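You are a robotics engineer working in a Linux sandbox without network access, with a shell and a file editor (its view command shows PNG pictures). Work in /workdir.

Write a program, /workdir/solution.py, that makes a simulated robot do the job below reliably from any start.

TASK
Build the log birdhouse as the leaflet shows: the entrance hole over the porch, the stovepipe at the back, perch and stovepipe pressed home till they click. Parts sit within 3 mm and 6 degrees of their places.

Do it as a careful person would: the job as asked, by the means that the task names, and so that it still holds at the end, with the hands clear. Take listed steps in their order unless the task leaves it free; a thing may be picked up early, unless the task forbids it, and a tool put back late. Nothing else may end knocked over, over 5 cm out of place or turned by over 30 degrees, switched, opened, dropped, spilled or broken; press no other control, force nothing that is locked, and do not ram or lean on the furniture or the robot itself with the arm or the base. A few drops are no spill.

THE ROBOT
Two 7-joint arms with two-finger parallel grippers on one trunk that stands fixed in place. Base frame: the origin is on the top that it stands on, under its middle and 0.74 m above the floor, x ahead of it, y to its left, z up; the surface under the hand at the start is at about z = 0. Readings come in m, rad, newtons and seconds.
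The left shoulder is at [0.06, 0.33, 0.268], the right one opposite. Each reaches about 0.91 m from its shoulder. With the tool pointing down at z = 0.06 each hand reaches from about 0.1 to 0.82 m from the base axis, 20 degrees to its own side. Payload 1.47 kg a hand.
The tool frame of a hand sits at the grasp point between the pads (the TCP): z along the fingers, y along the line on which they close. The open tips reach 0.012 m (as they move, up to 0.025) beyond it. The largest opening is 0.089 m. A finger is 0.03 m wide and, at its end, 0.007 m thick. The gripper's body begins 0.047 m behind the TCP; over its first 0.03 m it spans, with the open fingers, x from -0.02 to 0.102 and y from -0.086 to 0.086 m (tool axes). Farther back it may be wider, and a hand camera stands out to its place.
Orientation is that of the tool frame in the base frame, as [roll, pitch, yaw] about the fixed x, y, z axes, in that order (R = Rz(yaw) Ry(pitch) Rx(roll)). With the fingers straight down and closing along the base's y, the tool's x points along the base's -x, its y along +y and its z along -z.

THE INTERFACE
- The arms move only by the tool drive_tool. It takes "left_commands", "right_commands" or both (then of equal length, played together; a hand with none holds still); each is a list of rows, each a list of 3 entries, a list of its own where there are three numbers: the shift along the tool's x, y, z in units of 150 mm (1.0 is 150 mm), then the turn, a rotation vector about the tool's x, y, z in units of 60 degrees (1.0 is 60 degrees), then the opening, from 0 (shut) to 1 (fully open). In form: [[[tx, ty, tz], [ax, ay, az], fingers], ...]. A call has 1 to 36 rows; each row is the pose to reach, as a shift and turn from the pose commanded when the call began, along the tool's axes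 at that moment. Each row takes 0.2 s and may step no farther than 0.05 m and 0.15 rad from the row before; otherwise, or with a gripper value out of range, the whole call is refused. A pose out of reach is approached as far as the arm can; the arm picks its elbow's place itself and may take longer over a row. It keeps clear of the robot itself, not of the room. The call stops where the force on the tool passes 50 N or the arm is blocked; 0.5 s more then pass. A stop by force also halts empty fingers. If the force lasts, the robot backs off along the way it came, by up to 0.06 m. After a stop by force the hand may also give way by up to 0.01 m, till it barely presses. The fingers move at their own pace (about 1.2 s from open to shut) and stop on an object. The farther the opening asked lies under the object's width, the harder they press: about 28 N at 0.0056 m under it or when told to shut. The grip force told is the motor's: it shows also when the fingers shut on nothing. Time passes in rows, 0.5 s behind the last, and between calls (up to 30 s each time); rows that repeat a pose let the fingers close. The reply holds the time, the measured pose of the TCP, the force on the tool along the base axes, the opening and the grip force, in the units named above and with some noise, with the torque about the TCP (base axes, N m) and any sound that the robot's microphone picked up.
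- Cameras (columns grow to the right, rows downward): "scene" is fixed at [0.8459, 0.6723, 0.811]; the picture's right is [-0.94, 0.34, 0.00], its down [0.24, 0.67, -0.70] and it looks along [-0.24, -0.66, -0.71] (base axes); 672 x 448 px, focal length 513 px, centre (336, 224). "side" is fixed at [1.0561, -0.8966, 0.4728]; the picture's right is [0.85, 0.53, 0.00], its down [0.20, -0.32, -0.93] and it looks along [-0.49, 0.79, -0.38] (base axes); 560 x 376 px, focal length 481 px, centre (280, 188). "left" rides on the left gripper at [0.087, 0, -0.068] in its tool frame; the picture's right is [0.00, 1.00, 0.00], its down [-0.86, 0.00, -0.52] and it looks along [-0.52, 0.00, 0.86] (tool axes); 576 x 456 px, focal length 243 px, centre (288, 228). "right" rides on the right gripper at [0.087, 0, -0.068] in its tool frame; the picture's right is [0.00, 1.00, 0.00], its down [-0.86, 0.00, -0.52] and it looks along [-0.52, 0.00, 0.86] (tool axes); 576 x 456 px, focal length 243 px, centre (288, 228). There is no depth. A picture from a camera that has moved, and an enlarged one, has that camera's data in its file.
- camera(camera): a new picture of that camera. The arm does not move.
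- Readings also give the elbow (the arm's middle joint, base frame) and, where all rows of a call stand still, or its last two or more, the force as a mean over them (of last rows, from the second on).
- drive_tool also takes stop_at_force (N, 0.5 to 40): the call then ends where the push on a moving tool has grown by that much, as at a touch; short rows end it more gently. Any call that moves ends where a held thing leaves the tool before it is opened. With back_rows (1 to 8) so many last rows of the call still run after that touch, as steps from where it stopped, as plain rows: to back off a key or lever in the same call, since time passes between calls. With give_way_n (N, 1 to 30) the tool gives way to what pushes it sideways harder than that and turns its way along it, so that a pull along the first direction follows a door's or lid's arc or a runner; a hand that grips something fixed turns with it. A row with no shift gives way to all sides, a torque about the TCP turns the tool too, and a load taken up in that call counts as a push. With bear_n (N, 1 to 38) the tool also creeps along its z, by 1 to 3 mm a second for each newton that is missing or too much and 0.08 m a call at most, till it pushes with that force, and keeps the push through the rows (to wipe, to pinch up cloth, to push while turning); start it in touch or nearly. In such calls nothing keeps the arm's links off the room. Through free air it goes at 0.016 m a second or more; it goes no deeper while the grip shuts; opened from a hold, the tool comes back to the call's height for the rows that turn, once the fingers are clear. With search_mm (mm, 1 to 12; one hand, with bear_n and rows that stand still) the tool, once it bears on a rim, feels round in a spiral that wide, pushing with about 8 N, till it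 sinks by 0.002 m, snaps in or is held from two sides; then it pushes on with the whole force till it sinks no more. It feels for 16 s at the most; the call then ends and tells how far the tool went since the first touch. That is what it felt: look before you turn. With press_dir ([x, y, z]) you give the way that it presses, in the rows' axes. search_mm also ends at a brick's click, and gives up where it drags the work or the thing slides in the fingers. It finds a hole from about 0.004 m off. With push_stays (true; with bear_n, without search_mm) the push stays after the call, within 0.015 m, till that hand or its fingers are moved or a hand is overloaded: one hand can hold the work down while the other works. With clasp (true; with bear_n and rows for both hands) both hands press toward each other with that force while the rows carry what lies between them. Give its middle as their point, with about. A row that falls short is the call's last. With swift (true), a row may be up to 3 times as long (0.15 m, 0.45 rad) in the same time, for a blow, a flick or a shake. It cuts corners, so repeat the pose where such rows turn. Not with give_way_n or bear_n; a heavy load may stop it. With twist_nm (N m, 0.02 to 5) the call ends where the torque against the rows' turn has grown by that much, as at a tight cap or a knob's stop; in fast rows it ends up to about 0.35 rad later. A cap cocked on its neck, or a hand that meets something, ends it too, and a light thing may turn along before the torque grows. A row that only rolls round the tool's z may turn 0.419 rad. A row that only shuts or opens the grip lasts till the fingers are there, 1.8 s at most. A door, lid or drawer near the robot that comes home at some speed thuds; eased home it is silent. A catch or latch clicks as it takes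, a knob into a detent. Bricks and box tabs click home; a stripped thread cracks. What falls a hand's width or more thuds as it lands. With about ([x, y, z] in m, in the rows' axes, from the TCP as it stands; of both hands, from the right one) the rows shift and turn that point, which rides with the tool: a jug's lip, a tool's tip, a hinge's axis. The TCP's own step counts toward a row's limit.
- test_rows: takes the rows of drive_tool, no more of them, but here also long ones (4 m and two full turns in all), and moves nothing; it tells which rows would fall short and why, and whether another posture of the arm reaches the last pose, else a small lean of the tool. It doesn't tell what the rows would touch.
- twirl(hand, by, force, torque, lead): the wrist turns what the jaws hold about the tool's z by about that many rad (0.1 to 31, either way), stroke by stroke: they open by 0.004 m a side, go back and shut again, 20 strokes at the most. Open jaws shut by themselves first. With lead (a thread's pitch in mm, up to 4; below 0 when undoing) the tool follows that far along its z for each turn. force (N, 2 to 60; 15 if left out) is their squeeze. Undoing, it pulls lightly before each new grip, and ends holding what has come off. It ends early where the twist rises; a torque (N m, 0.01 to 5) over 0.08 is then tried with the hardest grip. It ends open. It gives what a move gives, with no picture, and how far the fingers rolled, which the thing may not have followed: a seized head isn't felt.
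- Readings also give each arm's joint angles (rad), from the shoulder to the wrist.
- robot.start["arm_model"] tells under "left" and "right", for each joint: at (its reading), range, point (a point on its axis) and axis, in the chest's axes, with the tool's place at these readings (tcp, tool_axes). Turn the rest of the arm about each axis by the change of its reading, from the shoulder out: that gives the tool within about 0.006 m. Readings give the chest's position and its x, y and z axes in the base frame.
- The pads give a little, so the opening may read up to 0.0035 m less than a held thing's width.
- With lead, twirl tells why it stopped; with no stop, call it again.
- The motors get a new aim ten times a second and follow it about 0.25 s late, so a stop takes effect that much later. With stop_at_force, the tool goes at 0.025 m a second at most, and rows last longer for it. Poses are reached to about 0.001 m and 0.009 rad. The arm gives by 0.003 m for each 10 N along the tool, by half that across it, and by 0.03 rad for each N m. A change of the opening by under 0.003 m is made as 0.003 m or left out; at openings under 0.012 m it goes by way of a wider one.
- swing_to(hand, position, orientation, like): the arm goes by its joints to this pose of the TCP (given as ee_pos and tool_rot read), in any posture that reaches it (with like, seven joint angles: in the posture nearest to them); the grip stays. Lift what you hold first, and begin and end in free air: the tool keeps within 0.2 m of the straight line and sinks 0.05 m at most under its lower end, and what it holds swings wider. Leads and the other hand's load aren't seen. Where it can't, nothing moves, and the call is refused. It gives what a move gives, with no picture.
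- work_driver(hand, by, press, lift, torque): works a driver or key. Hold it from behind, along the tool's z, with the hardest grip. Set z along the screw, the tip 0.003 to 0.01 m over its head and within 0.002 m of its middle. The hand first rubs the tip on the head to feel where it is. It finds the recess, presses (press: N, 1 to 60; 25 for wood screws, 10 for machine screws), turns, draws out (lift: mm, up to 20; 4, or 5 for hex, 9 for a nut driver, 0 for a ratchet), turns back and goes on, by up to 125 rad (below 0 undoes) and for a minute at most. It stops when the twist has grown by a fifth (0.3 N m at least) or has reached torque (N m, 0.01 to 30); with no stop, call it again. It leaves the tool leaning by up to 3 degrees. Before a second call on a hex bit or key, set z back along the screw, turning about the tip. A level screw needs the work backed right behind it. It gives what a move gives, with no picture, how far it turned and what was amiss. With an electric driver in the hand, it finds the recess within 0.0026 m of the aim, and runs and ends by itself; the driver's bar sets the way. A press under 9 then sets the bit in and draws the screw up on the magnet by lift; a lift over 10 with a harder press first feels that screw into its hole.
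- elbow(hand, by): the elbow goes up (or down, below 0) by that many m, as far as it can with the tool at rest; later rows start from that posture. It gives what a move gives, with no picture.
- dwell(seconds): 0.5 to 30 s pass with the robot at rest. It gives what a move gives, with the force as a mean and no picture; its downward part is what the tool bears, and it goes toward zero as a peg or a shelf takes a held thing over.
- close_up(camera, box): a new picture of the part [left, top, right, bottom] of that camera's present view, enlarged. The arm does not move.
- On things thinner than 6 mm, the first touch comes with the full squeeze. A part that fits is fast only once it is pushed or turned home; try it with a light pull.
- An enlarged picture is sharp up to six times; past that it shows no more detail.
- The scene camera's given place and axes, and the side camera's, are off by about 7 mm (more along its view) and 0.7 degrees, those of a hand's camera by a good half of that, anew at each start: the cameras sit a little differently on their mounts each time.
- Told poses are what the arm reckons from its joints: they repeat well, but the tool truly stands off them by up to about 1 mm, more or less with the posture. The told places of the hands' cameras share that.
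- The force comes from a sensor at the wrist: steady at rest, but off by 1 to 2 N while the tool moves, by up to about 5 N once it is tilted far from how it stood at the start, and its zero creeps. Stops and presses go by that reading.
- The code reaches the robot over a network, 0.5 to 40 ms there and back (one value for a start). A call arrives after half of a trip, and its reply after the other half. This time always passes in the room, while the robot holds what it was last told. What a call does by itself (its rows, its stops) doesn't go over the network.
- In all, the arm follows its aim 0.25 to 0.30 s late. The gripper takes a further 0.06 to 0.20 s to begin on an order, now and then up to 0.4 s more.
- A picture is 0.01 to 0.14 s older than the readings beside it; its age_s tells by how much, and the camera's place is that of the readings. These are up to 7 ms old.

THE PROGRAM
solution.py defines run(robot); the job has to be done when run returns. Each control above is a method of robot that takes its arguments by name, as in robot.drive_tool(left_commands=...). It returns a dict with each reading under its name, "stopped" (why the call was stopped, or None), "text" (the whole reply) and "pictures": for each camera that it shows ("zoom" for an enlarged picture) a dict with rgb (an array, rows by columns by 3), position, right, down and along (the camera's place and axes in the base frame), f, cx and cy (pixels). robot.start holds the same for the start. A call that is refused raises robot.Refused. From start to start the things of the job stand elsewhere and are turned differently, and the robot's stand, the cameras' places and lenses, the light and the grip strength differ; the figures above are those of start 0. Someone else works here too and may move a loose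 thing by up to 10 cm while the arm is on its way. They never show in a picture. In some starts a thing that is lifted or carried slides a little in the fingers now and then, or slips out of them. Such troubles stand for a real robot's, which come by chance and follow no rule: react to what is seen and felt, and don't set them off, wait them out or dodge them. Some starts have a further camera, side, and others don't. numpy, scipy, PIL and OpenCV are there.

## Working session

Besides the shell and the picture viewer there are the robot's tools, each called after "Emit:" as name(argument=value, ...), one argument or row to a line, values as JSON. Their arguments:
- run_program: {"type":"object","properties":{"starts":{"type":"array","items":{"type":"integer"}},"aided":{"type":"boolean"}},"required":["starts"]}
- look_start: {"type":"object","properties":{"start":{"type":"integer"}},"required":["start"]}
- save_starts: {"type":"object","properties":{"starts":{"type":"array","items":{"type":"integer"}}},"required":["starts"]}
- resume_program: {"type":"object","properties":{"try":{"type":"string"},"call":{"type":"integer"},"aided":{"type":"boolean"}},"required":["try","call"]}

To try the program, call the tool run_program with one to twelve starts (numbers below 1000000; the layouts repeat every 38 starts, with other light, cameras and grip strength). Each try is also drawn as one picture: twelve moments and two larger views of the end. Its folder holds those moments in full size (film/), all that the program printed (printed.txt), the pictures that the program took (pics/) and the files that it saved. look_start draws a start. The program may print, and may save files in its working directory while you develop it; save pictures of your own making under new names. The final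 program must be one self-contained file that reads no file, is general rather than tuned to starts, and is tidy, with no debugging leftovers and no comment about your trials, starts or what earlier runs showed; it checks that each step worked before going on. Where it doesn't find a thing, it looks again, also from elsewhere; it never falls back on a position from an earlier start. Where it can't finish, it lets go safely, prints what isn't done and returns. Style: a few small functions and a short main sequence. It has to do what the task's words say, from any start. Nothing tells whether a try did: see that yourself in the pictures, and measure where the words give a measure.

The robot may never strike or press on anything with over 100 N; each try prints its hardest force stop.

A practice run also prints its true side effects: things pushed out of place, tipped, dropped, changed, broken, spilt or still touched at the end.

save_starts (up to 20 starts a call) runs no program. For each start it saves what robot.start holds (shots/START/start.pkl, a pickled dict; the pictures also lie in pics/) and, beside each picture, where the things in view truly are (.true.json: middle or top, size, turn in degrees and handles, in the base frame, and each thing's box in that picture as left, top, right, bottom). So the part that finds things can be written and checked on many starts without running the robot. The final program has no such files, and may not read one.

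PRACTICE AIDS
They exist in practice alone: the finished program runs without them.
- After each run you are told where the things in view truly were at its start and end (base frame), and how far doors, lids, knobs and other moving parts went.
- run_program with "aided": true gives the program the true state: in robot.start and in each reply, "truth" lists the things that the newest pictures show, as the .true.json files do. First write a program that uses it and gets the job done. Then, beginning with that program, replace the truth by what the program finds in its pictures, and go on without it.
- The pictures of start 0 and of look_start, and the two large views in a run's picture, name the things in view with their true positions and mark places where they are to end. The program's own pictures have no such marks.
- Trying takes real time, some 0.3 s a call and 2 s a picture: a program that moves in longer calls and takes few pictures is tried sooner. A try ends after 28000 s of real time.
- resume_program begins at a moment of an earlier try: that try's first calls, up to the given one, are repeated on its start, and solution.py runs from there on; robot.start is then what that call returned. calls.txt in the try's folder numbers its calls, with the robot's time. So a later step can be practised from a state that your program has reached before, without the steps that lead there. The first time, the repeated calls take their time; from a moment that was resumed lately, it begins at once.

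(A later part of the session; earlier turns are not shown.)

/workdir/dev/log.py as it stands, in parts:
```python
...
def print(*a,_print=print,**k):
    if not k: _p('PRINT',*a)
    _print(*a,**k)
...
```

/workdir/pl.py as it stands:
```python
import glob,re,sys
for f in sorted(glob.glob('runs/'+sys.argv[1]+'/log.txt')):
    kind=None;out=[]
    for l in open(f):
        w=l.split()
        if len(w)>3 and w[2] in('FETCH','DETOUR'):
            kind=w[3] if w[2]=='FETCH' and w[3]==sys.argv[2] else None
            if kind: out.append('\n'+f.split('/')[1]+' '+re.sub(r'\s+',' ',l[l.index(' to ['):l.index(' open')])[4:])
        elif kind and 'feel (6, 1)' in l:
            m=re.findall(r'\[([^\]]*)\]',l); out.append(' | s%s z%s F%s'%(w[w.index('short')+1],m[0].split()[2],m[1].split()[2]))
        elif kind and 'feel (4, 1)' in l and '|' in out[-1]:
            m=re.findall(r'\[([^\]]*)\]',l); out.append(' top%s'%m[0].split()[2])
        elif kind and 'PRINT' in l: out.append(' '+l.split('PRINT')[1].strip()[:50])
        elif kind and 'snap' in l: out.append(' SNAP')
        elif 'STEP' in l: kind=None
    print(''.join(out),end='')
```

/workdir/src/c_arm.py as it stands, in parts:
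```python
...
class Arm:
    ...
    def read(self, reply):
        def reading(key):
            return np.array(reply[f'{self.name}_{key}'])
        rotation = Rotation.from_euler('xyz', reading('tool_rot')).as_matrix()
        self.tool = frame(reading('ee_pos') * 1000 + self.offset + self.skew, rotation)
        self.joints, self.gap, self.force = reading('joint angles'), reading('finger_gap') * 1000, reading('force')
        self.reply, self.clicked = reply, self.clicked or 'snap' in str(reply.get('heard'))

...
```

```bash
cd /workdir && python3 pl.py '0[45]*' perch | tail -45 | cut -c1-150
```

```text
042_start19 [565.2 0.2 20. ] tilt 32/55 G [33. 0. 20.9] | s0.0 z0.7 F1. top5.3 SNAP
042_start38 [564.7 -48.5 20. ] tilt 22/65 G [36.8 0. 21.1] | s0.0 z0.6 F0.5 top4.9 SNAP
043_start39 [564.5 -49. 20. ] tilt 22/65 G [28.8 0. 21.1] | s0.0 z0.8 F1.9 top4.6 SNAP
043_start40 [564.4 -50.6 20. ] tilt 12/75 G [40.8 0. 20.5] | s0.0 z1.1 F2. top4.8 SNAP
043_start41 [566.1 49.2 20. ] tilt 24/65 G [28.8 4.1 23.2] | s0.0 z0.9 F0.6 top5.5 SNAP
043_start42 [565.2 -49.6 20. ] tilt 32/55 G [33. 0. 20.9] | s0.0 z-0.1 F-0.9 top5.9 SNAP
043_start45 [564.4 -0.2 24. ] tilt 43/45 G [29. 3.9 22.2] perch: the left arm was stopped (stopped in row 2 
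043_start45 [564.4 -0.2 24. ] tilt 32/55 G [25. 0. 23.4] | s0.0 z0.1 F0.1 top5.1 SNAP
043_start46 [565.6 50.8 20. ] tilt 16/75 G [40.8 -4. 22.7] | s0.0 z0.3 F0.9 top4.4 SNAP
043_start49 [564.7 -51.4 20. ] tilt 32/55 G [49. -0. 20.9] | s0.0 z0.2 F-0.2 top4.9 SNAP
043_start52 [564.4 -50.1 20. ] tilt 32/55 G [33. 0. 20.9] | s0.0 z0.1 F0.2 top5.2 SNAP
045_start43 [564.3 49.5 20. ] tilt 24/65 G [36.8 -4.1 23.2] perch: injected
045_start43 [564.3 49.5 20. ] tilt 32/55 G [49. -0. 20.9] | s7.7 z7.7 F0.2 | s0.0 z1. F1.7 top6. SNAP
045_start44 [565.5 -51.5 20. ] tilt 22/65 G [28.8 0. 23.6] perch: injected
045_start44 [565.5 -51.5 20. ] tilt 32/55 G [49. 0. 20.9] | s0.0 z0.8 F-0.7 top5.4 SNAP
045_start47 [565. -49.6 20. ] tilt 24/65 G [44.8 -4.1 23.2] | s0.0 z0.4 F-1.1 top4.6 SNAP
045_start48 [566. -49.8 20. ] tilt 32/55 G [33. 0. 20.9] perch: injected
045_start48 [566. -49.8 20. ] tilt 32/55 G [33. 0. 20.9] | s0.0 z0.7 F0.6 top4.7 SNAP
046_start47 [564.9 -49.6 20. ] tilt 24/65 G [44.8 -4.1 23.2] perch: the left arm was stopped (stopped in row 4  perch: the perch is not in its place
046_start47 [564.9 -49.6 20. ] tilt 58/45 G [53. -3.5 19.7] perch: injected
046_start47 [564.9 -49.6 20. ] tilt 32/55 G [33. 0. 20.9] | s0.0 z1.2 F0.1 top6.1 SNAP
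046_start48 [566. -49.7 20. ] tilt 32/55 G [33. 0. 20.9] | s0.0 z0.6 F0.3 top4.9 SNAP
046_start50 [562.4 49.9 19.8] tilt 32/55 G [49. 0. 20.9] perch: injected
046_start50 [562.4 49.9 19.8] tilt 32/55 G [41. 0. 20.9] | s0.0 z0.7 F1.7 top4.3 SNAP
046_start51 [565.3 -51.8 20. ] tilt 32/55 G [49. 0. 20.9] perch: injected
046_start51 [565.3 -51.8 20. ] tilt 40/65 G [28.8 0. 23.6] | s0.0 z0.4 F0.3 top5.3 SNAP
048_start46 [565.6 50.8 20. ] tilt 16/75 G [40.8 -4. 22.7] | s0.0 z0.9 F0.9 top4.6 SNAP
048_start51 [565.2 -51.8 20. ] tilt 32/55 G [49. 0. 20.9] perch: injected
048_start51 [565.2 -51.8 20. ] tilt 32/55 G [33. 0. 20.9] | s0.0 z0.3 F0.3 top5.6 SNAP
048_start53 [566.5 0.3 20. ] tilt 34/55 G [41. 4.1 23. ] perch: injected
048_start53 [566.5 0.3 20. ] tilt 22/65 G [44.8 0. 21.1] | s0.0 z0.6 F0. top5.8 SNAP
048_start54 [565.4 51.3 20. ] tilt 32/55 G [33. 0. 20.9] perch: injected
048_start54 [565.4 51.3 24. ] tilt 24/65 G [20.8 4.1 23.2] | s0.0 z0.9 F1.2 top4.8 SNAP
049_start53 [566.5 0.3 20. ] tilt 34/55 G [41. 4.1 23. ] perch: injected
049_start53 [566.5 0.3 24. ] tilt 24/65 G [20.8 4.1 23.2] | s0.0 z0.4 F1.9 top6. SNAP
049_start55 [564.6 -49.4 20. ] tilt 32/55 G [49. 0. 20.9] perch: injected
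049_start55 [564.6 -49.4 20. ] tilt 24/65 G [28.8 4.1 23.2] | s0.0 z0.2 F-0.1 top4.8 SNAP
049_start56 [565.6 -49.7 20. ] tilt 32/55 G [41. -0. 20.9] | s9.2 z9.2 F1. | s0.0 z0.3 F1.5 top4.7 SNAP
049_start57 [565.4 0.2 19.9] tilt 32/55 G [33. 0. 20.9] | s0.0 z0.6 F1.4 top4.8 SNAP
051_start20 [566. -51. 20.] tilt 32/55 G [33. 0. 20.9] | s0.0 z0.1 F0.8 top5.3 SNAP
051_start21 [564.5 -50.8 20. ] tilt 24/65 G [28.8 -4.1 23.2] | s0.0 z0.4 F-1.6 top5.1 SNAP
051_start22 [564.7 -50.5 20. ] tilt 32/55 G [49. -0. 20.9] | s0.0 z1.2 F1.3 top6.1 SNAP
051_start23 [565.3 -51. 20.1] tilt 42/45 G [45. -0. 20.] | s9.7 z9.6 F1.6 | s0.0 z0.5 F1.4 top6. SNAP
051_start24 [566.2 0.2 20.1] tilt 32/55 G [33. 0. 20.9] | s0.0 z0.4 F0.2 top4.6 SNAP
051_start25 [565. -50.2 19.9] tilt 32/55 G [49. -0. 20.9] | s9.8 z9.7 F1.2 | s0.0 z0.3 F1.2 top5.3 SNAP
```

```bash
cd /workdir && sed -n '/^ 15[0-9]/,/^ 17[0-9]/p' runs/051_start21/log.txt | cut -c1-200 | head -50; python3 -c "
import cv2,glob,numpy as np
fs=['d0158_refine','d0160_refine','d0163_refine','d0166_refine','d0220_refine','d0223_refine']
ims=[cv2.resize(cv2.imread('runs/051_start21/'+f+'.jpg'),(576,456)) for f in fs]
cv2.imwrite('v/a.png',np.vstack([np.hstack(ims[:3]),np.hstack(ims[3:])]))
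"
```

```text
 150  246s  feel (8,) short 0.0 [-0.6  0.3  0.3] F [ 0.3 -0.4 -0.1]
 151  249s  feel (4, 1) short 0.0 [-0.3  0.5  0.4] F [ 0.3 -0.4 -0.1]
 154  252s  seat [-0.1  0.1 -0.4  0.1  0.1  0.6] sup 0.92
 154  252s STEP log
 154  252s FETCH log right w22 cost 3.1 at [ 507.7 -250.    19.5] to [512.5 -50.8  31.4] tilt 8/8 G [-0.  -3.  21.7] open 32 real 451
 158  258s  refine log sup 1.00 [-1.3 -0.   0.3  0.   0.  -0.1] z 19.7 roll 0
 160  260s  refine log sup 0.66 [  2.8   4.    0.1 -27.   -0.    0.1] z 19.8 roll -27
 160  260s  fetched the log is not where it was gap 32.0 q3 -0.31
 160  260s PRINT log: the log is not where it was
 160  260s FETCH log right w22 cost 3.2 at [ 503.7 -248.4   19.8] to [512.5 -50.8  31.4] tilt 17/24 G [ 5.2 -7.8 22.7] open 32 real 460
 163  264s  refine log sup 0.68 [ 3.   0.5  0.2 27.  -0.   0.2] z 19.8 roll 0
 163  264s  fetched the log is not where it was gap 32.0 q3 -0.43
 163  264s PRINT log: the log is not where it was
 163  264s FETCH log right w22 cost 3.1 at [ 503.3 -245.4   19.8] to [512.5 -50.8  31.4] tilt 17/17 G [ 5.2 -3.3 23.8] open 32 real 467
 166  268s  refine log sup 0.69 [  1.3  -0.3  -0.  -29.6   0.1  -0.2] z 19.7 roll -30
 166  268s  fetched the log is not where it was gap 32.0 q3 -0.46
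 166  268s PRINT log: the log is not where it was
 166  268s FETCH log right w22 cost 3.1 at [ 561.2 -249.9   19.5] to [512.5 -50.8  31.4] tilt 8/8 G [-0.  -3.  21.7] open 32 real 477
 169  277s  refine log sup 0.95 [-1.5 -0.6  0.2  0.   0.   0.1] z 19.7 roll -0
 171  278s  refine log sup 0.98 [-0.3  0.2 -0.   0.  -0.   0. ] z 19.7 roll -0
```

View /workdir/v/a.png

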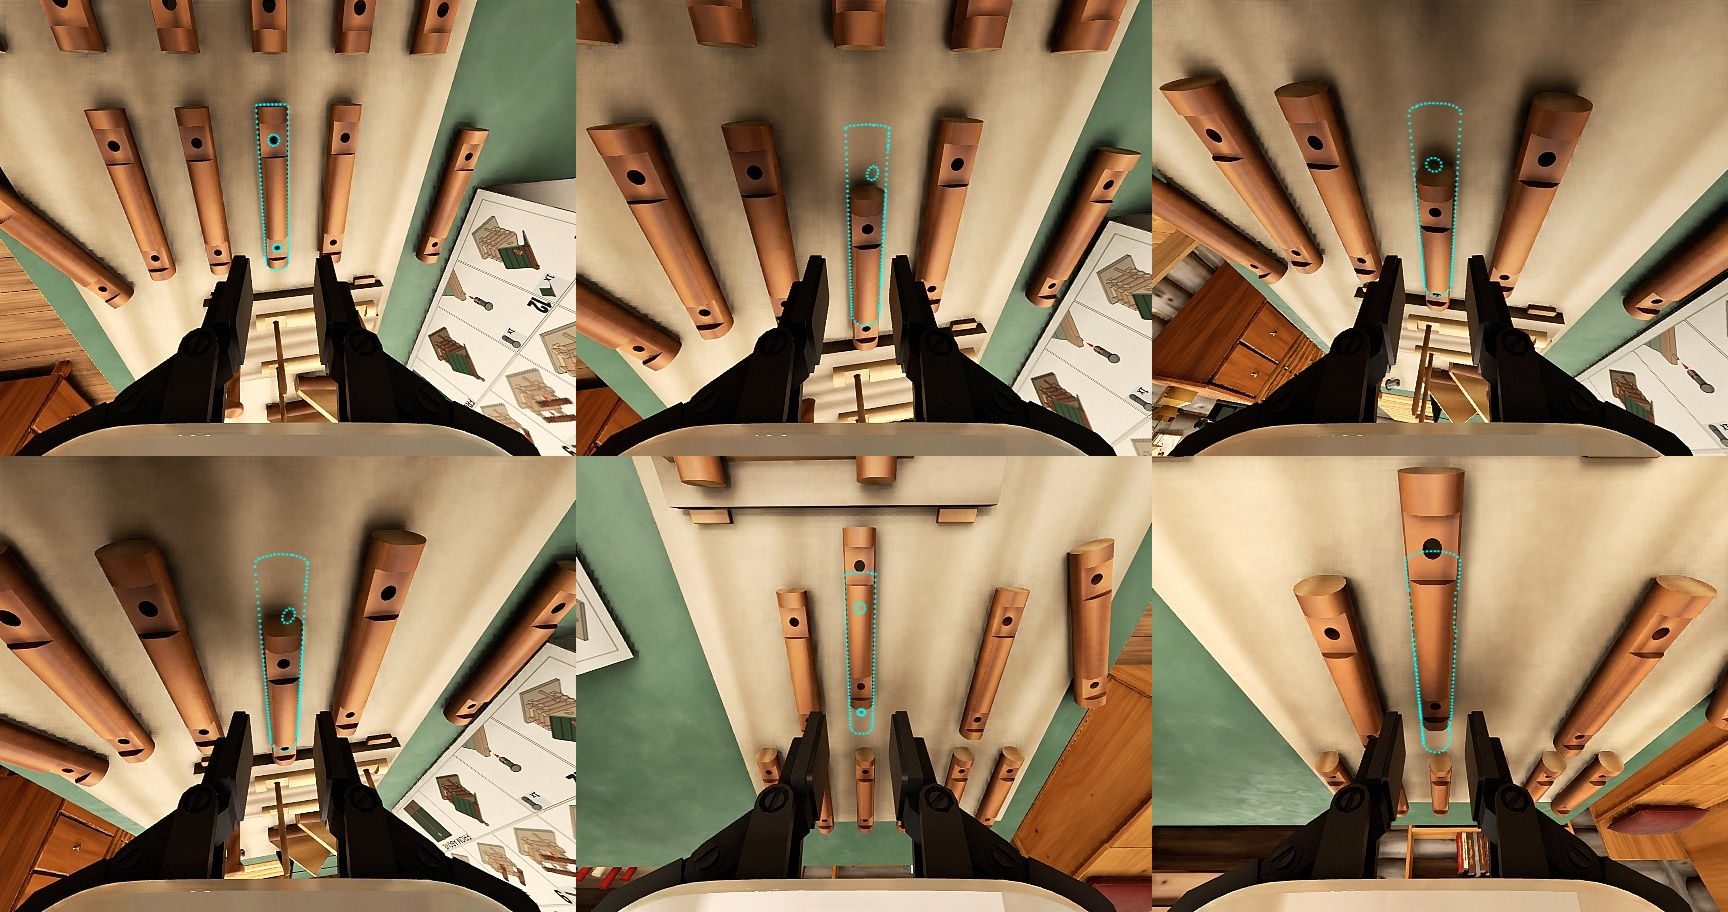

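```bash
cd /workdir && cat > t_c.py <<'E'
import glob,re,collections,numpy as np
S=collections.defaultdict(list)
for f in sorted(glob.glob('runs/04[2-9]*/log.txt')+glob.glob('runs/05*/log.txt')):
    L=open(f).read().split('\n');infetch=False
    for i,l in enumerate(L):
        w=l.split()
        if len(w)<3: continue
        if w[2].startswith(('FETCH','DETOUR')): infetch=True
        if w[2] in('fetched','feel'): infetch=False
        if infetch and w[2]=='refine':
            d=np.array(re.findall(r'\[([^\]]*)\]',l)[0].split(),float)
            nxt=next(x for x in L[i:] if ' fetched' in x or x is L[-1])
            S[w[3]].append((float(w[5]),np.linalg.norm(d[:3]),f.split('/')[1],w[0],nxt.split('fetched')[-1][:40],w[-1]))
for k,v in S.items():
    s=np.array([a[0] for a in v]);print(k,len(s),np.percentile(s,[1,3,10,50]).round(2))
    if k in('log','sill','gable','roof'):
        for a in v:
            if .5<=a[0]<.8: print('    ',a[0],'%.1f'%a[1],*a[2:])
E
python3 t_c.py | cut -c1-110; sed -n 1,191p src/b_view.py
```

```text
# ---------------------------------------------------------------- fitting shapes to pictures

LENS = np.array([[0, -0.8557, -0.5174, 86.6], [1, 0, 0, 0], [0, -0.5174, 0.8557, -66.4], [0, 0, 0, 1]])


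class View:
    """A picture from a hand's camera, with the pose that the tool had."""

    def __init__(self, picture, arm):
        axes = Rotation.from_matrix(np.transpose([picture[k] for k in ('right', 'down', 'along')]))
        self.told = frame(np.multiply(picture['position'], 1000), axes.as_matrix()) @ inv(LENS)
        self.arm, self.gap = arm, arm.gap
        self.rgb = picture['rgb'].astype(np.float32)
        self.size = np.array(self.rgb.shape[1::-1])
        self.focus, self.centre = picture['f'], np.array([picture['cx'], picture['cy']]) - 0.5
        self.cover([])

    @property
    def tool(self):
        return shift(*self.arm.offset) @ self.told

    @property
    def camera(self):
        return self.tool @ self.arm.lens

    def project(self, points, camera=None):
        seen = carry(inv(self.camera if camera is None else camera), points)
        return seen[..., :2] / np.maximum(seen[..., 2:], 5) * self.focus + self.centre

    def cover(self, parts):
        """Notes for each pixel how near the fingers or one of the given parts stand in front of it."""
        self.nearest = np.full(self.size[::-1], 1e4, np.float32)
        solids = [carry(part.pose, corners) for part in parts for corners, _ in part.shape]
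        solids = [(norm(s.mean(0) - self.camera[:3, 3]), s) for s in solids]
        solids += [(0, carry(self.tool, corners)) for corners, _ in hand(self.gap)[:9]]
        for distance, corners in sorted(solids, key=lambda s: -s[0]):
            rim = cv2.convexHull(self.project(corners).clip(-3e4, 3e4).astype(np.int32))
            cv2.fillConvexPoly(self.nearest, rim, distance)
        self.nearest = cv2.erode(self.nearest, np.ones((5, 5)))

    def shows(self, points, slack=12):
        return pixels(self.nearest, self.project(points)) > norm(points - self.camera[:3, 3], axis=-1) - slack


def pixels(image, places):
    """The image's values at these places, and zero outside it."""
    places = places.astype(np.float32)
    values = cv2.remap(image, np.atleast_2d(places[..., 0]), np.atleast_2d(places[..., 1]), cv2.INTER_LINEAR)
    return values.reshape(places.shape[:-1] + image.shape[2:])


def facing(rim, eye):
    """How squarely a hole in a shape's upper or lower side faces the eye."""
    return np.copysign(1, rim[0, 2]) * (eye[2] - rim[0, 2]) / norm(eye - rim[0])


def outline(view, shape, pose, step=4):
    """For each solid: its colour, points on its visible outline, their pixels and the outward normals there."""
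    eye = carry(inv(pose), view.camera[None, :3, 3])[0]
    rims, found = [], []
    for corners, colour in shape:
        if colour == 'hole' and facing(corners, eye) < 0.6:
            continue
        places = view.project(carry(pose, corners))
        order = cv2.convexHull(places.astype(np.float32), returnPoints=False).ravel()
        order = np.r_[order, order[0]]
        sides = np.diff(places[order], axis=0)
        lengths = norm(sides, axis=1) + 1e-9
        normals = sides[:, ::-1] * (1, -1) / lengths[:, None]
        rims.append((colour, corners[order], lengths, normals, (places[order[1:]] * normals).sum(1)))
    for index, (colour, corners, lengths, normals, _) in enumerate(rims):
        ends = np.r_[0, np.cumsum(lengths)]
        stations = np.linspace(0, ends[-1], int(np.clip(ends[-1] / step, 12, 250)), endpoint=False) + 1e-3
        points = np.transpose([np.interp(stations, ends, corners[:, k]) for k in range(3)])
        places = view.project(carry(pose, points))
        outward = normals[np.minimum(np.searchsorted(ends, stations), len(normals)) - 1]
        keep = ((places > 5) & (places < view.size - 6)).all(1)
        if colour != 'black':
            keep &= view.shows(carry(pose, points))
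        for other, (its_colour, _, _, its_normals, bounds) in enumerate(rims):
            if other > index or (other < index and its_colour == colour):
                margin = 0.7 if other > index else -0.1
                keep &= ((places + outward * margin) @ its_normals.T - bounds).max(1) > (0 if other > index else 0.1)
        if keep.any():
            found.append((colour, points[keep], places[keep], outward[keep]))
    return found


# How a colour stands out from what lies behind it, as weights on the logarithms of red, green and blue.
CONTRAST = {'bark': (1, -1, 0), 'hole': (0, -0.3, 0), 'black': (0, -0.3, 0), 'pale': (0.5, 0.15, -0.5)}


def edges(view, colour, places, normals, reach):
    """How far along each normal the likeliest edge lies, and how strong it is."""
    steps = np.arange(-reach - 1.25, reach + 1.3, 0.5)
    rgb = pixels(view.rgb, places[:, None] + normals[:, None] * steps[:, None])
    drop = np.log(rgb[:, :-3] + 20) - np.log(rgb[:, 3:] + 20)
    strength = norm(rgb[:, :-3] - rgb[:, 3:], axis=2)
    likely = norm(drop, axis=2)
    if colour in CONTRAST:
        likely = np.minimum(likely, 0.25 * likely + 4 * np.maximum(drop @ CONTRAST[colour], 0))
    offsets = (steps[3:] + steps[:-3]) / 2
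    peaks = (strength[:, 1:-1] >= strength[:, :-2]) & (strength[:, 1:-1] >= strength[:, 2:])
    merit = likely[:, 1:-1] * peaks * np.exp(-0.5 * (offsets[1:-1] / reach) ** 2)
    rows, best = np.arange(len(places)), merit.argmax(1) + 1
    before, peak, after = (strength[rows, best + k] for k in (-1, 0, 1))
    fine = np.clip((after - before) / (4 * np.maximum(2 * peak - before - after, 1e-3)), -0.25, 0.25)
    return offsets[best] + fine, likely[rows, best] * peaks[rows, best - 1]


def matches(view, shape, pose, reach):
    """Outline points, the edge pixels found for them, their normals and weights; None if nothing is in view."""
    found = []
    for colour, points, places, normals in outline(view, shape, pose):
        offset, strength = edges(view, colour, places, normals, reach)
        found.append((points, places + normals * offset[:, None], normals, ramp(strength, 0.06, 0.25)))
    return [np.concatenate(column) for column in zip(*found)] or None


def settle(scene, spread, reaches):
    """Finds the parameters, near zero by their spread, for which the outlines lie on the pictures' edges.

    scene(parameters) lists the outlines as (view, camera pose, shape, pose).
    """
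    spread = np.array(spread, float)
    values = np.zeros(len(spread))
    for reach in reaches:
        found = [matches(view, shape, view.camera @ inv(camera) @ pose, reach)
                 for view, camera, shape, pose in scene(values)]
        if not any(found):
            break
        weights = np.concatenate([match[3] for match in found if match])

        def misses(trial):
            return np.concatenate([((view.project(carry(pose, match[0]), camera) - match[1]) * match[2]).sum(1)
                                   for (view, camera, _, pose), match in zip(scene(trial), found) if match])

        miss = misses(values)
        slopes = np.transpose([misses(values + step) - miss for step in np.eye(len(values)) * 0.01]) / 0.01
        change = np.zeros(len(values))
        for scale in (1, 0.5, 0.3, 0.2):
            trust = weights / (1 + ((miss + slopes @ change) / (scale * reach)) ** 2) / reach ** 2
            change = -np.linalg.solve(slopes.T * trust @ slopes + np.diag(spread ** -2),
                                      slopes.T * trust @ miss + values / spread ** 2)
        values = values + change
    return values


def align(shape, pose, views, spread, reaches=(6, 4, 3, 2, 1.5), axes=np.eye(4)):
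    """The pose near the given one that the views show; the spread is along and about these axes of the shape."""
    def moved(six):
        return pose @ axes @ twist(six) @ inv(axes)

    return moved(settle(lambda six: [(v, v.camera, shape, moved(six)) for v in views], spread, reaches))


def marks(shape, pose, views, colours=None):
    """For points on the shape's visible outline (of these colours), how surely each lies on an edge."""
    found = [np.zeros(0)]
    for view in views:
        for colour, _, places, normals in outline(view, shape, pose):
            if colours is None or colour in colours:
                offset, strength = edges(view, colour, places, normals, 2)
                found.append(ramp(strength, 0.05, 0.15) * (np.abs(offset) < 1.1))
    return np.concatenate(found)


def support(shape, pose, views):
    """The share of the shape's visible outline that lies on edges."""
    found = marks(shape, pose, views)
    return found.sum() / max(len(found), 40)


def dark_holes(shape, pose, views):
    """How many times the views show a dark spot where the shape has a hole."""
    count = 0
    for view, rim in itertools.product(views, [rim for rim, colour in shape if colour == 'hole']):
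        middle, eye = rim.mean(0), carry(inv(pose), view.camera[None, :3, 3])[0]
        if view.shows(carry(pose, middle[None]))[0] and facing(rim, eye) > 0.3:
            inner, outer = (pixels(view.rgb, view.project(carry(pose, middle + k * (rim - middle))))[:, 0] + 20
                            for k in (0.5, 1.6))
            count += ramp(np.percentile(outer, 30) / np.percentile(inner, 80), 1.15, 1.8)
    return count


def evidence(shape, pose, views):
    """How much speaks for this pose rather than against it; small features count double."""
    found = np.r_[marks(shape, pose, views), marks(shape, pose, views, ['hole', 'tip'])]
    return (found - 0.5).sum() + 15 * dark_holes(shape, pose, views)Traceback (most recent call last):
  File "/workdir/t_c.py", line 13, in <module>
    S[w[3]].append((float(w[5]),np.linalg.norm(d[:3]),f.split('/')[1],w[0],nxt.split('fetched')[-1][:40],w[-1]))
                    ~~~~~^^^^^^
ValueError: could not convert string to float: 'sup'
```

```bash
cd /workdir && sed -i "s/float(w\[5\])/float(w[w.index('sup')+1])/" t_c.py && python3 t_c.py | cut -c1-110
```

```text
perch 106 [0.8  0.81 0.86 0.96]
sill 271 [0.25 0.66 0.75 0.88]
     0.78 0.4 043_start42 170  None gap 22.1 q3 -0.10 -0
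     0.75 0.8 043_start46 258  None gap 21.6 q3 0.04 0
     0.67 0.7 043_start52 137  None gap 21.1 q3 -0.12 -0
     0.71 1.7 043_start52 159  None gap 22.0 q3 0.01 -0
     0.78 0.4 043_start52 161  None gap 22.0 q3 0.01 -0
     0.61 1.5 045_start43 189  None gap 22.0 q3 -0.01 -0
     0.77 0.3 045_start43 191  None gap 22.0 q3 -0.01 0
     0.69 1.6 045_start43 213  None gap 22.0 q3 0.01 -0
     0.75 0.4 045_start43 304  None gap 22.0 q3 -0.16 0
     0.72 1.8 045_start44 129  None gap 22.0 q3 -0.14 -0
     0.72 0.8 045_start47 149  None gap 21.9 q3 -0.03 -0
     0.71 1.1 045_start47 226  None gap 21.9 q3 -0.01 0
     0.79 0.9 045_start47 228  None gap 21.9 q3 -0.01 -0
     0.67 1.3 045_start47 267  None gap 21.9 q3 0.04 -0
     0.68 0.7 045_start47 269  None gap 21.9 q3 0.04 -0
     0.74 2.4 045_start47 447  None gap 21.9 q3 -0.04 -0
     0.79 0.2 046_start47 247  None gap 21.9 q3 -0.04 -0
     0.79 4.0 046_start47 347  the sill is not where it was gap 32.0 q -0
     0.78 0.4 046_start47 401  None gap 21.9 q3 -0.04 -0
     0.75 0.6 046_start47 403  None gap 21.9 q3 -0.04 0
     0.79 0.3 046_start50 240  None gap 22.1 q3 -0.19 0
     0.73 0.5 046_start50 242  None gap 22.1 q3 -0.19 0
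     0.65 1.5 046_start50 269  None gap 20.8 q3 -0.05 -0
     0.68 0.2 046_start50 271  None gap 20.8 q3 -0.05 0
     0.79 0.3 046_start51 220  None gap 22.1 q3 -0.07 0
     0.79 0.5 048_start46 205  None gap 22.0 q3 -0.49 0
     0.79 0.2 048_start51 193  None gap 22.1 q3 0.00 0
     0.78 0.2 048_start51 195  None gap 22.1 q3 0.00 -0
     0.75 2.1 049_start53 139  None gap 22.1 q3 -0.08 -0
     0.63 0.8 049_start55 150  None gap 22.0 q3 -0.07 0
     0.74 1.0 049_start55 152  None gap 22.0 q3 -0.07 -0
     0.71 0.7 049_start55 204  None gap 22.0 q3 -0.06 -0
     0.76 0.2 049_start55 206  None gap 22.0 q3 -0.06 0
     0.66 0.4 049_start55 229  the sill is not where it was gap 32.1 q -0
     0.74 0.9 049_start55 249  None gap 22.0 q3 -0.16 -0
     0.78 2.0 051_start22 136  the left arm was stopped (stopped in ro -0
     0.76 1.2 051_start22 157  None gap 21.8 q3 -0.20 0
     0.77 0.8 051_start22 177  None gap 21.8 q3 -0.28 -0
     0.75 0.4 051_start22 179  None gap 21.8 q3 -0.28 0
     0.75 0.4 051_start23 149  None gap 22.0 q3 -0.21 -0
     0.79 0.1 051_start23 151  None gap 22.0 q3 -0.21 0
     0.78 0.3 051_start23 176  None gap 21.3 q3 -0.14 0
     0.76 1.0 051_start23 196  None gap 22.0 q3 -0.20 -0
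     0.73 0.5 051_start23 198  None gap 22.0 q3 -0.20 -0
     0.74 0.2 051_start25 137  None gap 22.1 q3 -0.05 -0
log 781 [0.55 0.7  0.83 0.93]
     0.79 0.6 042_start14 284  None gap 22.0 q3 -0.08 0
     0.79 0.6 045_start43 387  None gap 22.0 q3 -0.03 0
     0.73 0.4 045_start43 432  None gap 22.0 q3 -0.14 0
     0.69 1.0 045_start43 455  None gap 22.8 q3 -0.09 0
     0.78 1.0 045_start43 504  None gap 22.0 q3 -0.47 -0
     0.64 0.7 045_start43 603  None gap 22.0 q3 -0.32 0
     0.75 0.2 045_start43 729  the log is not where it was gap 31.5 q3 -46
     0.72 3.7 045_start43 783  the log is not where it was gap 31.5 q3 -48
     0.71 0.3 045_start43 785  the log is not where it was gap 31.5 q3 -46
     0.79 2.1 045_start44 583  None gap 22.0 q3 -0.18 48
     0.79 3.3 045_start44 694  None gap 22.0 q3 -0.14 -0
     0.76 0.3 045_start44 696  None gap 22.0 q3 -0.14 -0
     0.56 10.2 045_start48 248  the log is not where it was gap 31.2 q3 0
     0.66 0.2 045_start48 251  the log is not where it was gap 31.2 q3 46
     0.65 1.6 045_start48 325  the log is not where it was gap 31.9 q3 55
     0.78 0.6 045_start48 328  None gap 22.1 q3 -0.21 -0
     0.77 0.3 045_start48 406  None gap 22.1 q3 -0.40 -0
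     0.72 1.6 046_start47 146  None gap 21.9 q3 -0.28 -0
     0.7 0.9 046_start47 148  None gap 21.9 q3 -0.28 0
     0.79 0.6 046_start47 592  None gap 21.9 q3 -0.13 0
     0.7 0.1 046_start47 644  None gap 21.9 q3 -0.34 -1
     0.79 0.6 046_start47 730  None gap 21.9 q3 0.01 -3
     0.77 0.8 046_start47 758  None gap 21.9 q3 -0.63 -0
     0.78 0.4 046_start48 341  None gap 22.3 q3 -0.19 44
     0.77 0.6 048_start46 336  None gap 22.0 q3 -0.09 0
     0.71 0.4 048_start46 389  None gap 22.0 q3 -0.19 0
     0.74 1.4 048_start46 447  None gap 22.8 q3 -0.47 0
     0.52 1.9 048_start46 604  the log is not where it was gap 32.0 q3 -27
     0.66 5.5 048_start46 607  the log is not where it was gap 32.0 q3 0
     0.66 0.4 048_start46 610  the log is not where it was gap 32.0 q3 29
     0.66 0.3 048_start46 614  None gap 22.4 q3 0.00 31
     0.63 0.4 048_start46 616  None gap 22.4 q3 0.00 32
     0.76 0.2 049_start55 382  None gap 22.0 q3 -0.20 0
     0.66 4.9 051_start21 160  the log is not where it was gap 32.0 q3 -27
     0.68 3.0 051_start21 163  the log is not where it was gap 32.0 q3 0
     0.69 1.3 051_start21 166  the log is not where it was gap 32.0 q3 -30
     0.6 3.9 051_start21 220  the log is not where it was gap 31.5 q3 -0
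     0.74 0.9 051_start21 223  the log is not where it was gap 31.5 q3 51
     0.7 1.0 051_start21 449  None gap 23.2 q3 -0.35 50
     0.7 0.8 051_start21 451  None gap 23.2 q3 -0.35 57
gable 157 [0.72 0.83 0.89 0.94]
     0.77 0.1 045_start43 847  None gap 79.2 q3 -0.28 -83
     0.79 0.5 045_start43 1047  None gap 10.1 q3 -0.36 -0
     0.6 1.2 048_start54 707  the gable is not in the fingers gap 36. 61
     0.65 0.8 048_start54 709  the gable is not in the fingers gap 36. 61
     0.77 1.4 049_start57 643  None gap 78.9 q3 0.00 -84
roof 34 [0.86 0.87 0.88 0.94]
stovepipe 56 [0.62 0.68 0.72 0.82]
```

```bash
cd /workdir && cat t_l2.py; cat src/b_zsearch.py src/b_zzfind.py
```

```text
from t_l import *
import os
if len(sys.argv)>2: exec(open(sys.argv[2]).read())
rng=np.random.default_rng(0);bad=n=0
for run in sorted(glob.glob('runs/'+sys.argv[1])):
    try: b,C=cases(run)
    except Exception as e: continue
    st=sorted(glob.glob(run+'/state*'))[0];b0=load_state(st,int(run.split('start')[-1]));b.parts=[];out=[]
    for call,(arm,at,op),r in C:
        q=min((p for p in b0.parts if p.kind=='log'),key=lambda p:norm(p.pose[:3,3]-at))
        if norm(q.pose[:3,3]-at)>3 or abs(roll(q.pose))>3: continue
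        try: v=pic_view(run,b,call,op)
        except Exception: continue
        p=Part('log',shift(*rng.normal(size=2)*1.5)@q.pose);s=Bench.refine(b,p,[v]);n+=1
        if s>.5 and abs(roll(p.pose))>8: bad+=1;out.append((call,round(roll(p.pose)),round(s,2),r))
    print(run,len(C),out,flush=True)
print(bad,n)


# ---------------------------------------------------------------- searching pictures for parts

def hues(rgb):
    """Redness, yellowness and brightness."""
    red, green, blue = np.moveaxis(np.log(rgb + 12), -1, 0)
    return np.stack([red - green, green - blue, green], -1)


def level(xs, ys, z):
    return np.stack(np.broadcast_arrays(xs[:, None], ys[None], float(z)), -1)


def board_colour(views):
    """The commonest hues in the middle of the table."""
    middle = level(np.arange(380, 700, 5), np.arange(-400, 400, 5), 10)
    return np.median(np.concatenate([hues(pixels(v.rgb, v.project(middle)))[v.shows(middle)] for v in views]), 0)


@functools.lru_cache(24)
def tints(view):
    """How well each pixel fits each material, judged against the colour of the board."""
    red, yellow, light = np.moveaxis(hues(view.rgb) - view.arm.board_colour.astype(np.float32), -1, 0)
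    bark, green = ramp(red, 0.06, 0.18), ramp(-red, 0.14, 0.24)
    return {'bark': bark, 'green': green, 'dark': ramp(-light, 0.5, 1.0),
            'plank': ramp(yellow - red, 0.03, 0.14) * (1 - green),
            'pale': ramp(light + yellow, -0.1, 0.5) * (1 - bark) * (1 - green),
            'spot': ramp(cv2.morphologyEx(light, cv2.MORPH_BLACKHAT, np.ones((11, 11))), 0.2, 0.6),
            'steel': ramp(-yellow - 0.25 * light, 0.1, 0.22) * ramp(red, 0.08, 0.02) * (1 - green)}


# Patches on and beside each part, mirrored in y: material, height over the table, weight, range of x, range of y.
PATCHES = {
    'base': [('bark', z, 0.15, (x - 3, x + 3), (45, 51)) for x in (-PIN, PIN) for z in (25, 45)]
            + [('dark', 20, 0.6, (97, 103), (0, 3)), ('bark', 20, -1, (70, 120), (8, 70)),
               ('bark', 20, -1, (-35, 35), (0, 70)), ('green', 20, -1, (-70, 120), (0, 70))],
    'leaflet': [('green', 0, -0.5, (-12, -2), (0, 208)), ('green', 0, 0.5, (2, 12), (0, 208)),
                ('green', 0, -0.3, (-40, -2), (185, 208)), ('green', 0, 0.3, (-40, 0), (214, 240))],
    'roof': [('bark', 94, 0.6, (-80, 80), (0, 6)), ('green', 50, 0.4, (-74, 74), (28, 50)),
             ('bark', 94, -0.5, (-100, 100), (18, 30)), ('bark', 94, -0.15, (90, 100), (0, 6)),
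             ('bark', 94, -0.15, (-100, -90), (0, 6))],
    'gable': [('plank', 40, 0.4, (-54, 54), (0, 4)), ('plank', 70, 0.4, (-18, 18), (0, 4)),
              ('bark', 18, 0.4, (-68, 68), (6, 11)), ('plank', 70, -0.3, (30, 70), (0, 4)),
              ('plank', 70, -0.3, (-70, -30), (0, 4)), ('bark', 18, -0.25, (75, 83), (0, 8)),
              ('bark', 18, -0.25, (-83, -75), (0, 8))],
    'fallen gable': [('bark', 20, 0.5, (-8, 8), (0, 68)), ('plank', 20, 0.5, (14, 28), (16, 44)),
                     ('plank', 18, 0.3, (44, 56), (0, 10)), ('plank', 18, -0.4, (46, 66), (38, 66)),
                     ('bark', 20, -0.3, (14, 28), (16, 44)), ('bark', 20, -0.3, (-19, -14), (0, 68))],
    'log': [('spot', 20, 0.25, (x - 2, x + 2), (0, 2)) for x in (-PIN, PIN)]
           + [('bark', 17, 1, (-68, 68), (0, 8)), ('bark', 17, -0.5, (-68, 68), (14, 19)),
              ('bark', 17, -0.3, (75, 83), (0, 8)), ('bark', 17, -0.3, (-83, -75), (0, 8))],
    'sill': [('spot', 14, 0.25, (x - 2, x + 2), (0, 2)) for x in (-PIN, PIN)]
            + [('pale', 14, 1.4, (-68, 68), (0, 8)), ('pale', 10, -0.8, (-68, 68), (13, 17)),
               ('pale', 12, -0.3, (73, 80), (0, 8)), ('pale', 12, -0.3, (-80, -73), (0, 8))],
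    'perch': [('bark', 18, 0.8, (-4, 68), (0, 5)), ('bark', 19, 0.2, (63, 70), (6, 10)),
              ('bark', 18, -0.6, (-10, 55), (10, 14)), ('bark', 18, -0.15, (74, 80), (0, 8)),
              ('bark', 18, -0.15, (-20, -13), (0, 6))],
    'stovepipe': [('steel', 17, 1.2, (1, 31), (0, 6)), ('steel', 17, -0.6, (-10, 42), (14, 22)),
                  ('steel', 17, -0.4, (-14, -5), (0, 10)), ('steel', 17, -0.4, (40, 49), (0, 10))],
}
RESTING = {'base': 20, 'leaflet': 0, 'roof': 9, 'gable': 19.5, 'fallen gable': 20, 'log': 18, 'sill': 9, 'perch': 16,
           'stovepipe': 16}
YAWS = {'base': range(0, 360, 4), 'leaflet': range(-40, 41, 2), 'roof': range(0, 180, 5), 'gable': range(0, 180, 5),
        'fallen gable': range(0, 360, 5), 'log': range(0, 180, 5), 'sill': range(0, 180, 5),
        'perch': range(0, 360, 10), 'stovepipe': range(0, 360, 15)}
TABLE = ((280, 750), (-570, 545))


def tint_maps(kind, views, xs, ys, lift):
    """Plans of the table, merged from the views, for each material and height in the part's patches."""
    maps = {}
    for z in {patch[1] for patch in PATCHES[kind]}:
        cells = level(xs, ys, z + lift)
        looks = [(v, v.project(cells), v.shows(cells, -1e3) * norm(cells - v.camera[:3, 3], axis=-1) ** -4)
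                 for v in views]
        for tint in {patch[0] for patch in PATCHES[kind] if patch[1] == z}:
            total = sum(pixels(tints(v)[tint], places) * weight for v, places, weight in looks)
            maps[tint, z] = np.float32(total / (sum(weight for _, _, weight in looks) + 1e-12))
    return maps


def likenesses(kind, maps, yaw, half):
    """For each cell of the plans, how well the part's patches fit there when it is turned so."""
    stencils = {key: np.zeros((2 * half + 1, 2 * half + 1), np.float32) for key in maps}
    for tint, z, weight, along, across in PATCHES[kind]:
        patch = level(np.arange(*along) + 0.5, np.arange(*across) + 0.5, 0).reshape(-1, 3)
        cells = np.rint(carry(turn('z', yaw), np.r_[patch, patch * (1, -1, 1)]) / 2).astype(int) + half
        np.add.at(stencils[tint, z], (cells[:, 0], cells[:, 1]), weight / len(cells))
    return sum(cv2.filter2D(maps[key], -1, stencils[key], borderType=cv2.BORDER_CONSTANT) for key in maps)


def spots(kind, views, area, lift=0):
    """The poses on the table or so high over it, likeliest first, at which the views show the part's colours."""
    reach = max(abs(v) for patch in PATCHES[kind] for v in patch[3] + patch[4]) + 40
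    xs, ys = (np.arange(low - reach, high + reach, 2.0) for low, high in area)
    maps, half = tint_maps(kind, views, xs, ys, lift), reach // 2
    best, best_yaw = np.full((len(xs), len(ys)), -9.0), np.zeros((len(xs), len(ys)))
    for yaw in YAWS[kind]:
        score = likenesses(kind, maps, yaw, half)
        best_yaw[score > best] = yaw
        best = np.maximum(best, score)
    peaks = (best == cv2.dilate(best, np.ones((11, 11)))) & (best > 0.15)
    rows, columns = np.nonzero(peaks[half:-half, half:-half])
    found = sorted(zip(rows + half, columns + half), key=lambda cell: -best[cell])
    return [(best[i, j], shift(xs[i], ys[j], RESTING[kind] + lift) @ turn('z', best_yaw[i, j])) for i, j in found]


# How far each part may be from its first guess, along and about its own axes, and the ways that it may lie.
SPREAD = {'base': (6, 6, 4, 0.7, 0.7, 3), 'leaflet': (4, 4, 0.1, 0.1, 0.1, 3), 'roof': (6, 6, 5, 3, 3, 5),
          'gable': (5, 5, 4, 2, 2, 5), 'log': (5, 5, 5, 15, 3, 5), 'sill': (5, 5, 4, 10, 3, 5),
          'perch': (5, 5, 4, 0.01, 3, 8), 'stovepipe': (5, 5, 4, 0.01, 5, 15)}
LIES = {'base': [shift(z=z) for z in range(-21, 22, 7)],
        'log': [turn('x', roll) for roll in (0, 45, 90, -45)], 'roof': [np.eye(4), turn('z', 180)],
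        'gable': [shift(y=y) for y in (-5, 0, 5)], 'perch': [turn('y', -2.7)],
        'stovepipe': [shift(16) @ turn('z', yaw) @ turn('y', -7.4) @ shift(-16) for yaw in (0, 180)],
        'fallen gable': [shift(y=y) @ turn('z', 90) @ turn('x', roll) for roll in (95, 65) for y in (0, 12, -12)]}
NUDGES = [shift(), shift(7), shift(-7), turn('z', 7), turn('z', -7), shift(y=5), shift(y=-5)]


def fit(look, guess, views):
    """The part's pose near the guess that agrees best with the views."""
    kind = look.split()[-1]
    poses = [align(SHAPES[kind], guess @ lie, views, SPREAD[kind]) for lie in LIES.get(look, [np.eye(4)])]
    return max(poses, key=lambda pose: evidence(SHAPES[kind], pose, views))


def footprint(part):
    return cv2.convexHull(np.float32(carry(part.pose, np.concatenate([corners for corners, _ in part.shape]))[:, :2]))


def overlaps(part, others):
    own = footprint(part)
    return any(cv2.intersectConvexConvex(own, its)[0] > 0.35 * min(cv2.contourArea(own), cv2.contourArea(its))
               for its in map(footprint, others))


def best_views(views, point, count=4):
    """The nearest views that show the point."""
    showing = [view for view in views if view.shows(point[None], 30)[0]]
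    return sorted(showing, key=lambda view: norm(view.camera[:3, 3] - point))[:count]


def overlooks(view, point):
    return view.camera[2, 3] - point[2] > 0.68 * norm(view.camera[:3, 3] - point)


def search(kinds, views, known, area=TABLE):
    """Parts of the listed kinds that lie flat and clear of the known ones, as far as the views show them."""
    for view in views:
        view.cover(known)
    trials, found, kinds = [], [], list(kinds)
    for look, kind in [(look, look.split()[-1]) for look in PATCHES if look.split()[-1] in kinds]:
        fresh = ((likeness, guess) for likeness, guess in spots(look, views, area)
                 if any(overlooks(view, guess[:3, 3]) for view in best_views(views, guess[:3, 3]))
                 and not overlaps(Part(kind, guess @ LIES.get(look, [np.eye(4)])[0]), known))
        for rank, (likeness, guess) in enumerate(itertools.islice(fresh, kinds.count(kind) + 14)):
            near = best_views(views, guess[:3, 3])
            for nudge in NUDGES if rank < kinds.count(kind) + 2 else NUDGES[:1]:
                pose = fit(look, guess @ nudge, near)
                trials.append((likeness, support(SHAPES[kind], pose, near), Part(kind, pose)))
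                if trials[-1][1] > 0.7:
                    break
    for _, agreement, part in sorted(trials, key=lambda trial: -trial[0] - trial[1]):
        if part.kind in kinds and agreement > 0.55 and not overlaps(part, known + found):
            found.append(part)
            kinds.remove(part.kind)
    return found


def tumbles(look):
    """The ways in which a part may slope and roll when it rests on others."""
    slopes = both(12, 25, 38, 52) if look == 'log' else both(12, 25)
    rolls = [shift(z=5) @ turn('x', angle) @ shift(z=-5) for angle in range(0, 360, 60)]
    return [turn('x' if look == 'fallen gable' else 'y', slope) @ lie
            for slope in slopes for lie in (rolls if look == 'sill' else LIES[look])]


def rummage(kind, views, known, floor, middle):
    """A part of this kind near the middle, if the views show one; it may lie on the known ones or lean on them."""
    for view in views:
        view.cover(known)
    area, shape = [(value - 140, value + 140) for value in middle[:2]], SHAPES[kind]
    heap, spread = relief(known), np.multiply(SPREAD[kind], (1, 1, 1.5, 2, 2, 1))
    tops, bottom, trials = np.maximum(floor, heap), -widen(-floor, 9), []

    def attempt(guesses):
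        for guess in guesses:
            near = best_views(views, guess[:3, 3])
            pose = align(shape, guess, near, spread, (8, 6, 4, 3, 2, 1.5))
            points = carry(pose, part_skin(kind, 2.5))
            over, sunk = (points[:, 2] - tops[cells_of(points)]).min(), (bottom[cells_of(points)] - points[:, 2]).max()
            if over < 6 and sunk < 4 and not buried(kind, pose, heap):
                agreement = support(shape, pose, near) + 0.02 * dark_holes(shape, pose, near)
                trials.append((evidence(shape, pose, near), agreement, pose))
        return max(trials, key=lambda trial: trial[0], default=(0, 0, None))[1:]

    starts = [(likeness, guess, look) for look in PATCHES if look.split()[-1] == kind
              for lift in range(0, 100, 12) for likeness, guess in spots(look, views, area, lift)[:3]]
    agreement, pose = 0, None
    for rank, (_, guess, look) in enumerate(sorted(starts, key=lambda start: -start[0])[:14]):
        if agreement < 0.8 or rank < 3:
            agreement, pose = attempt(guess @ tumble for tumble in tumbles(look))
    if agreement > 0.45:
        agreement, pose = attempt([pose @ shift(x) for x in both(6, 12, 20, 30)])
    return Part(kind, pose) if agreement > 0.6 else None
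```

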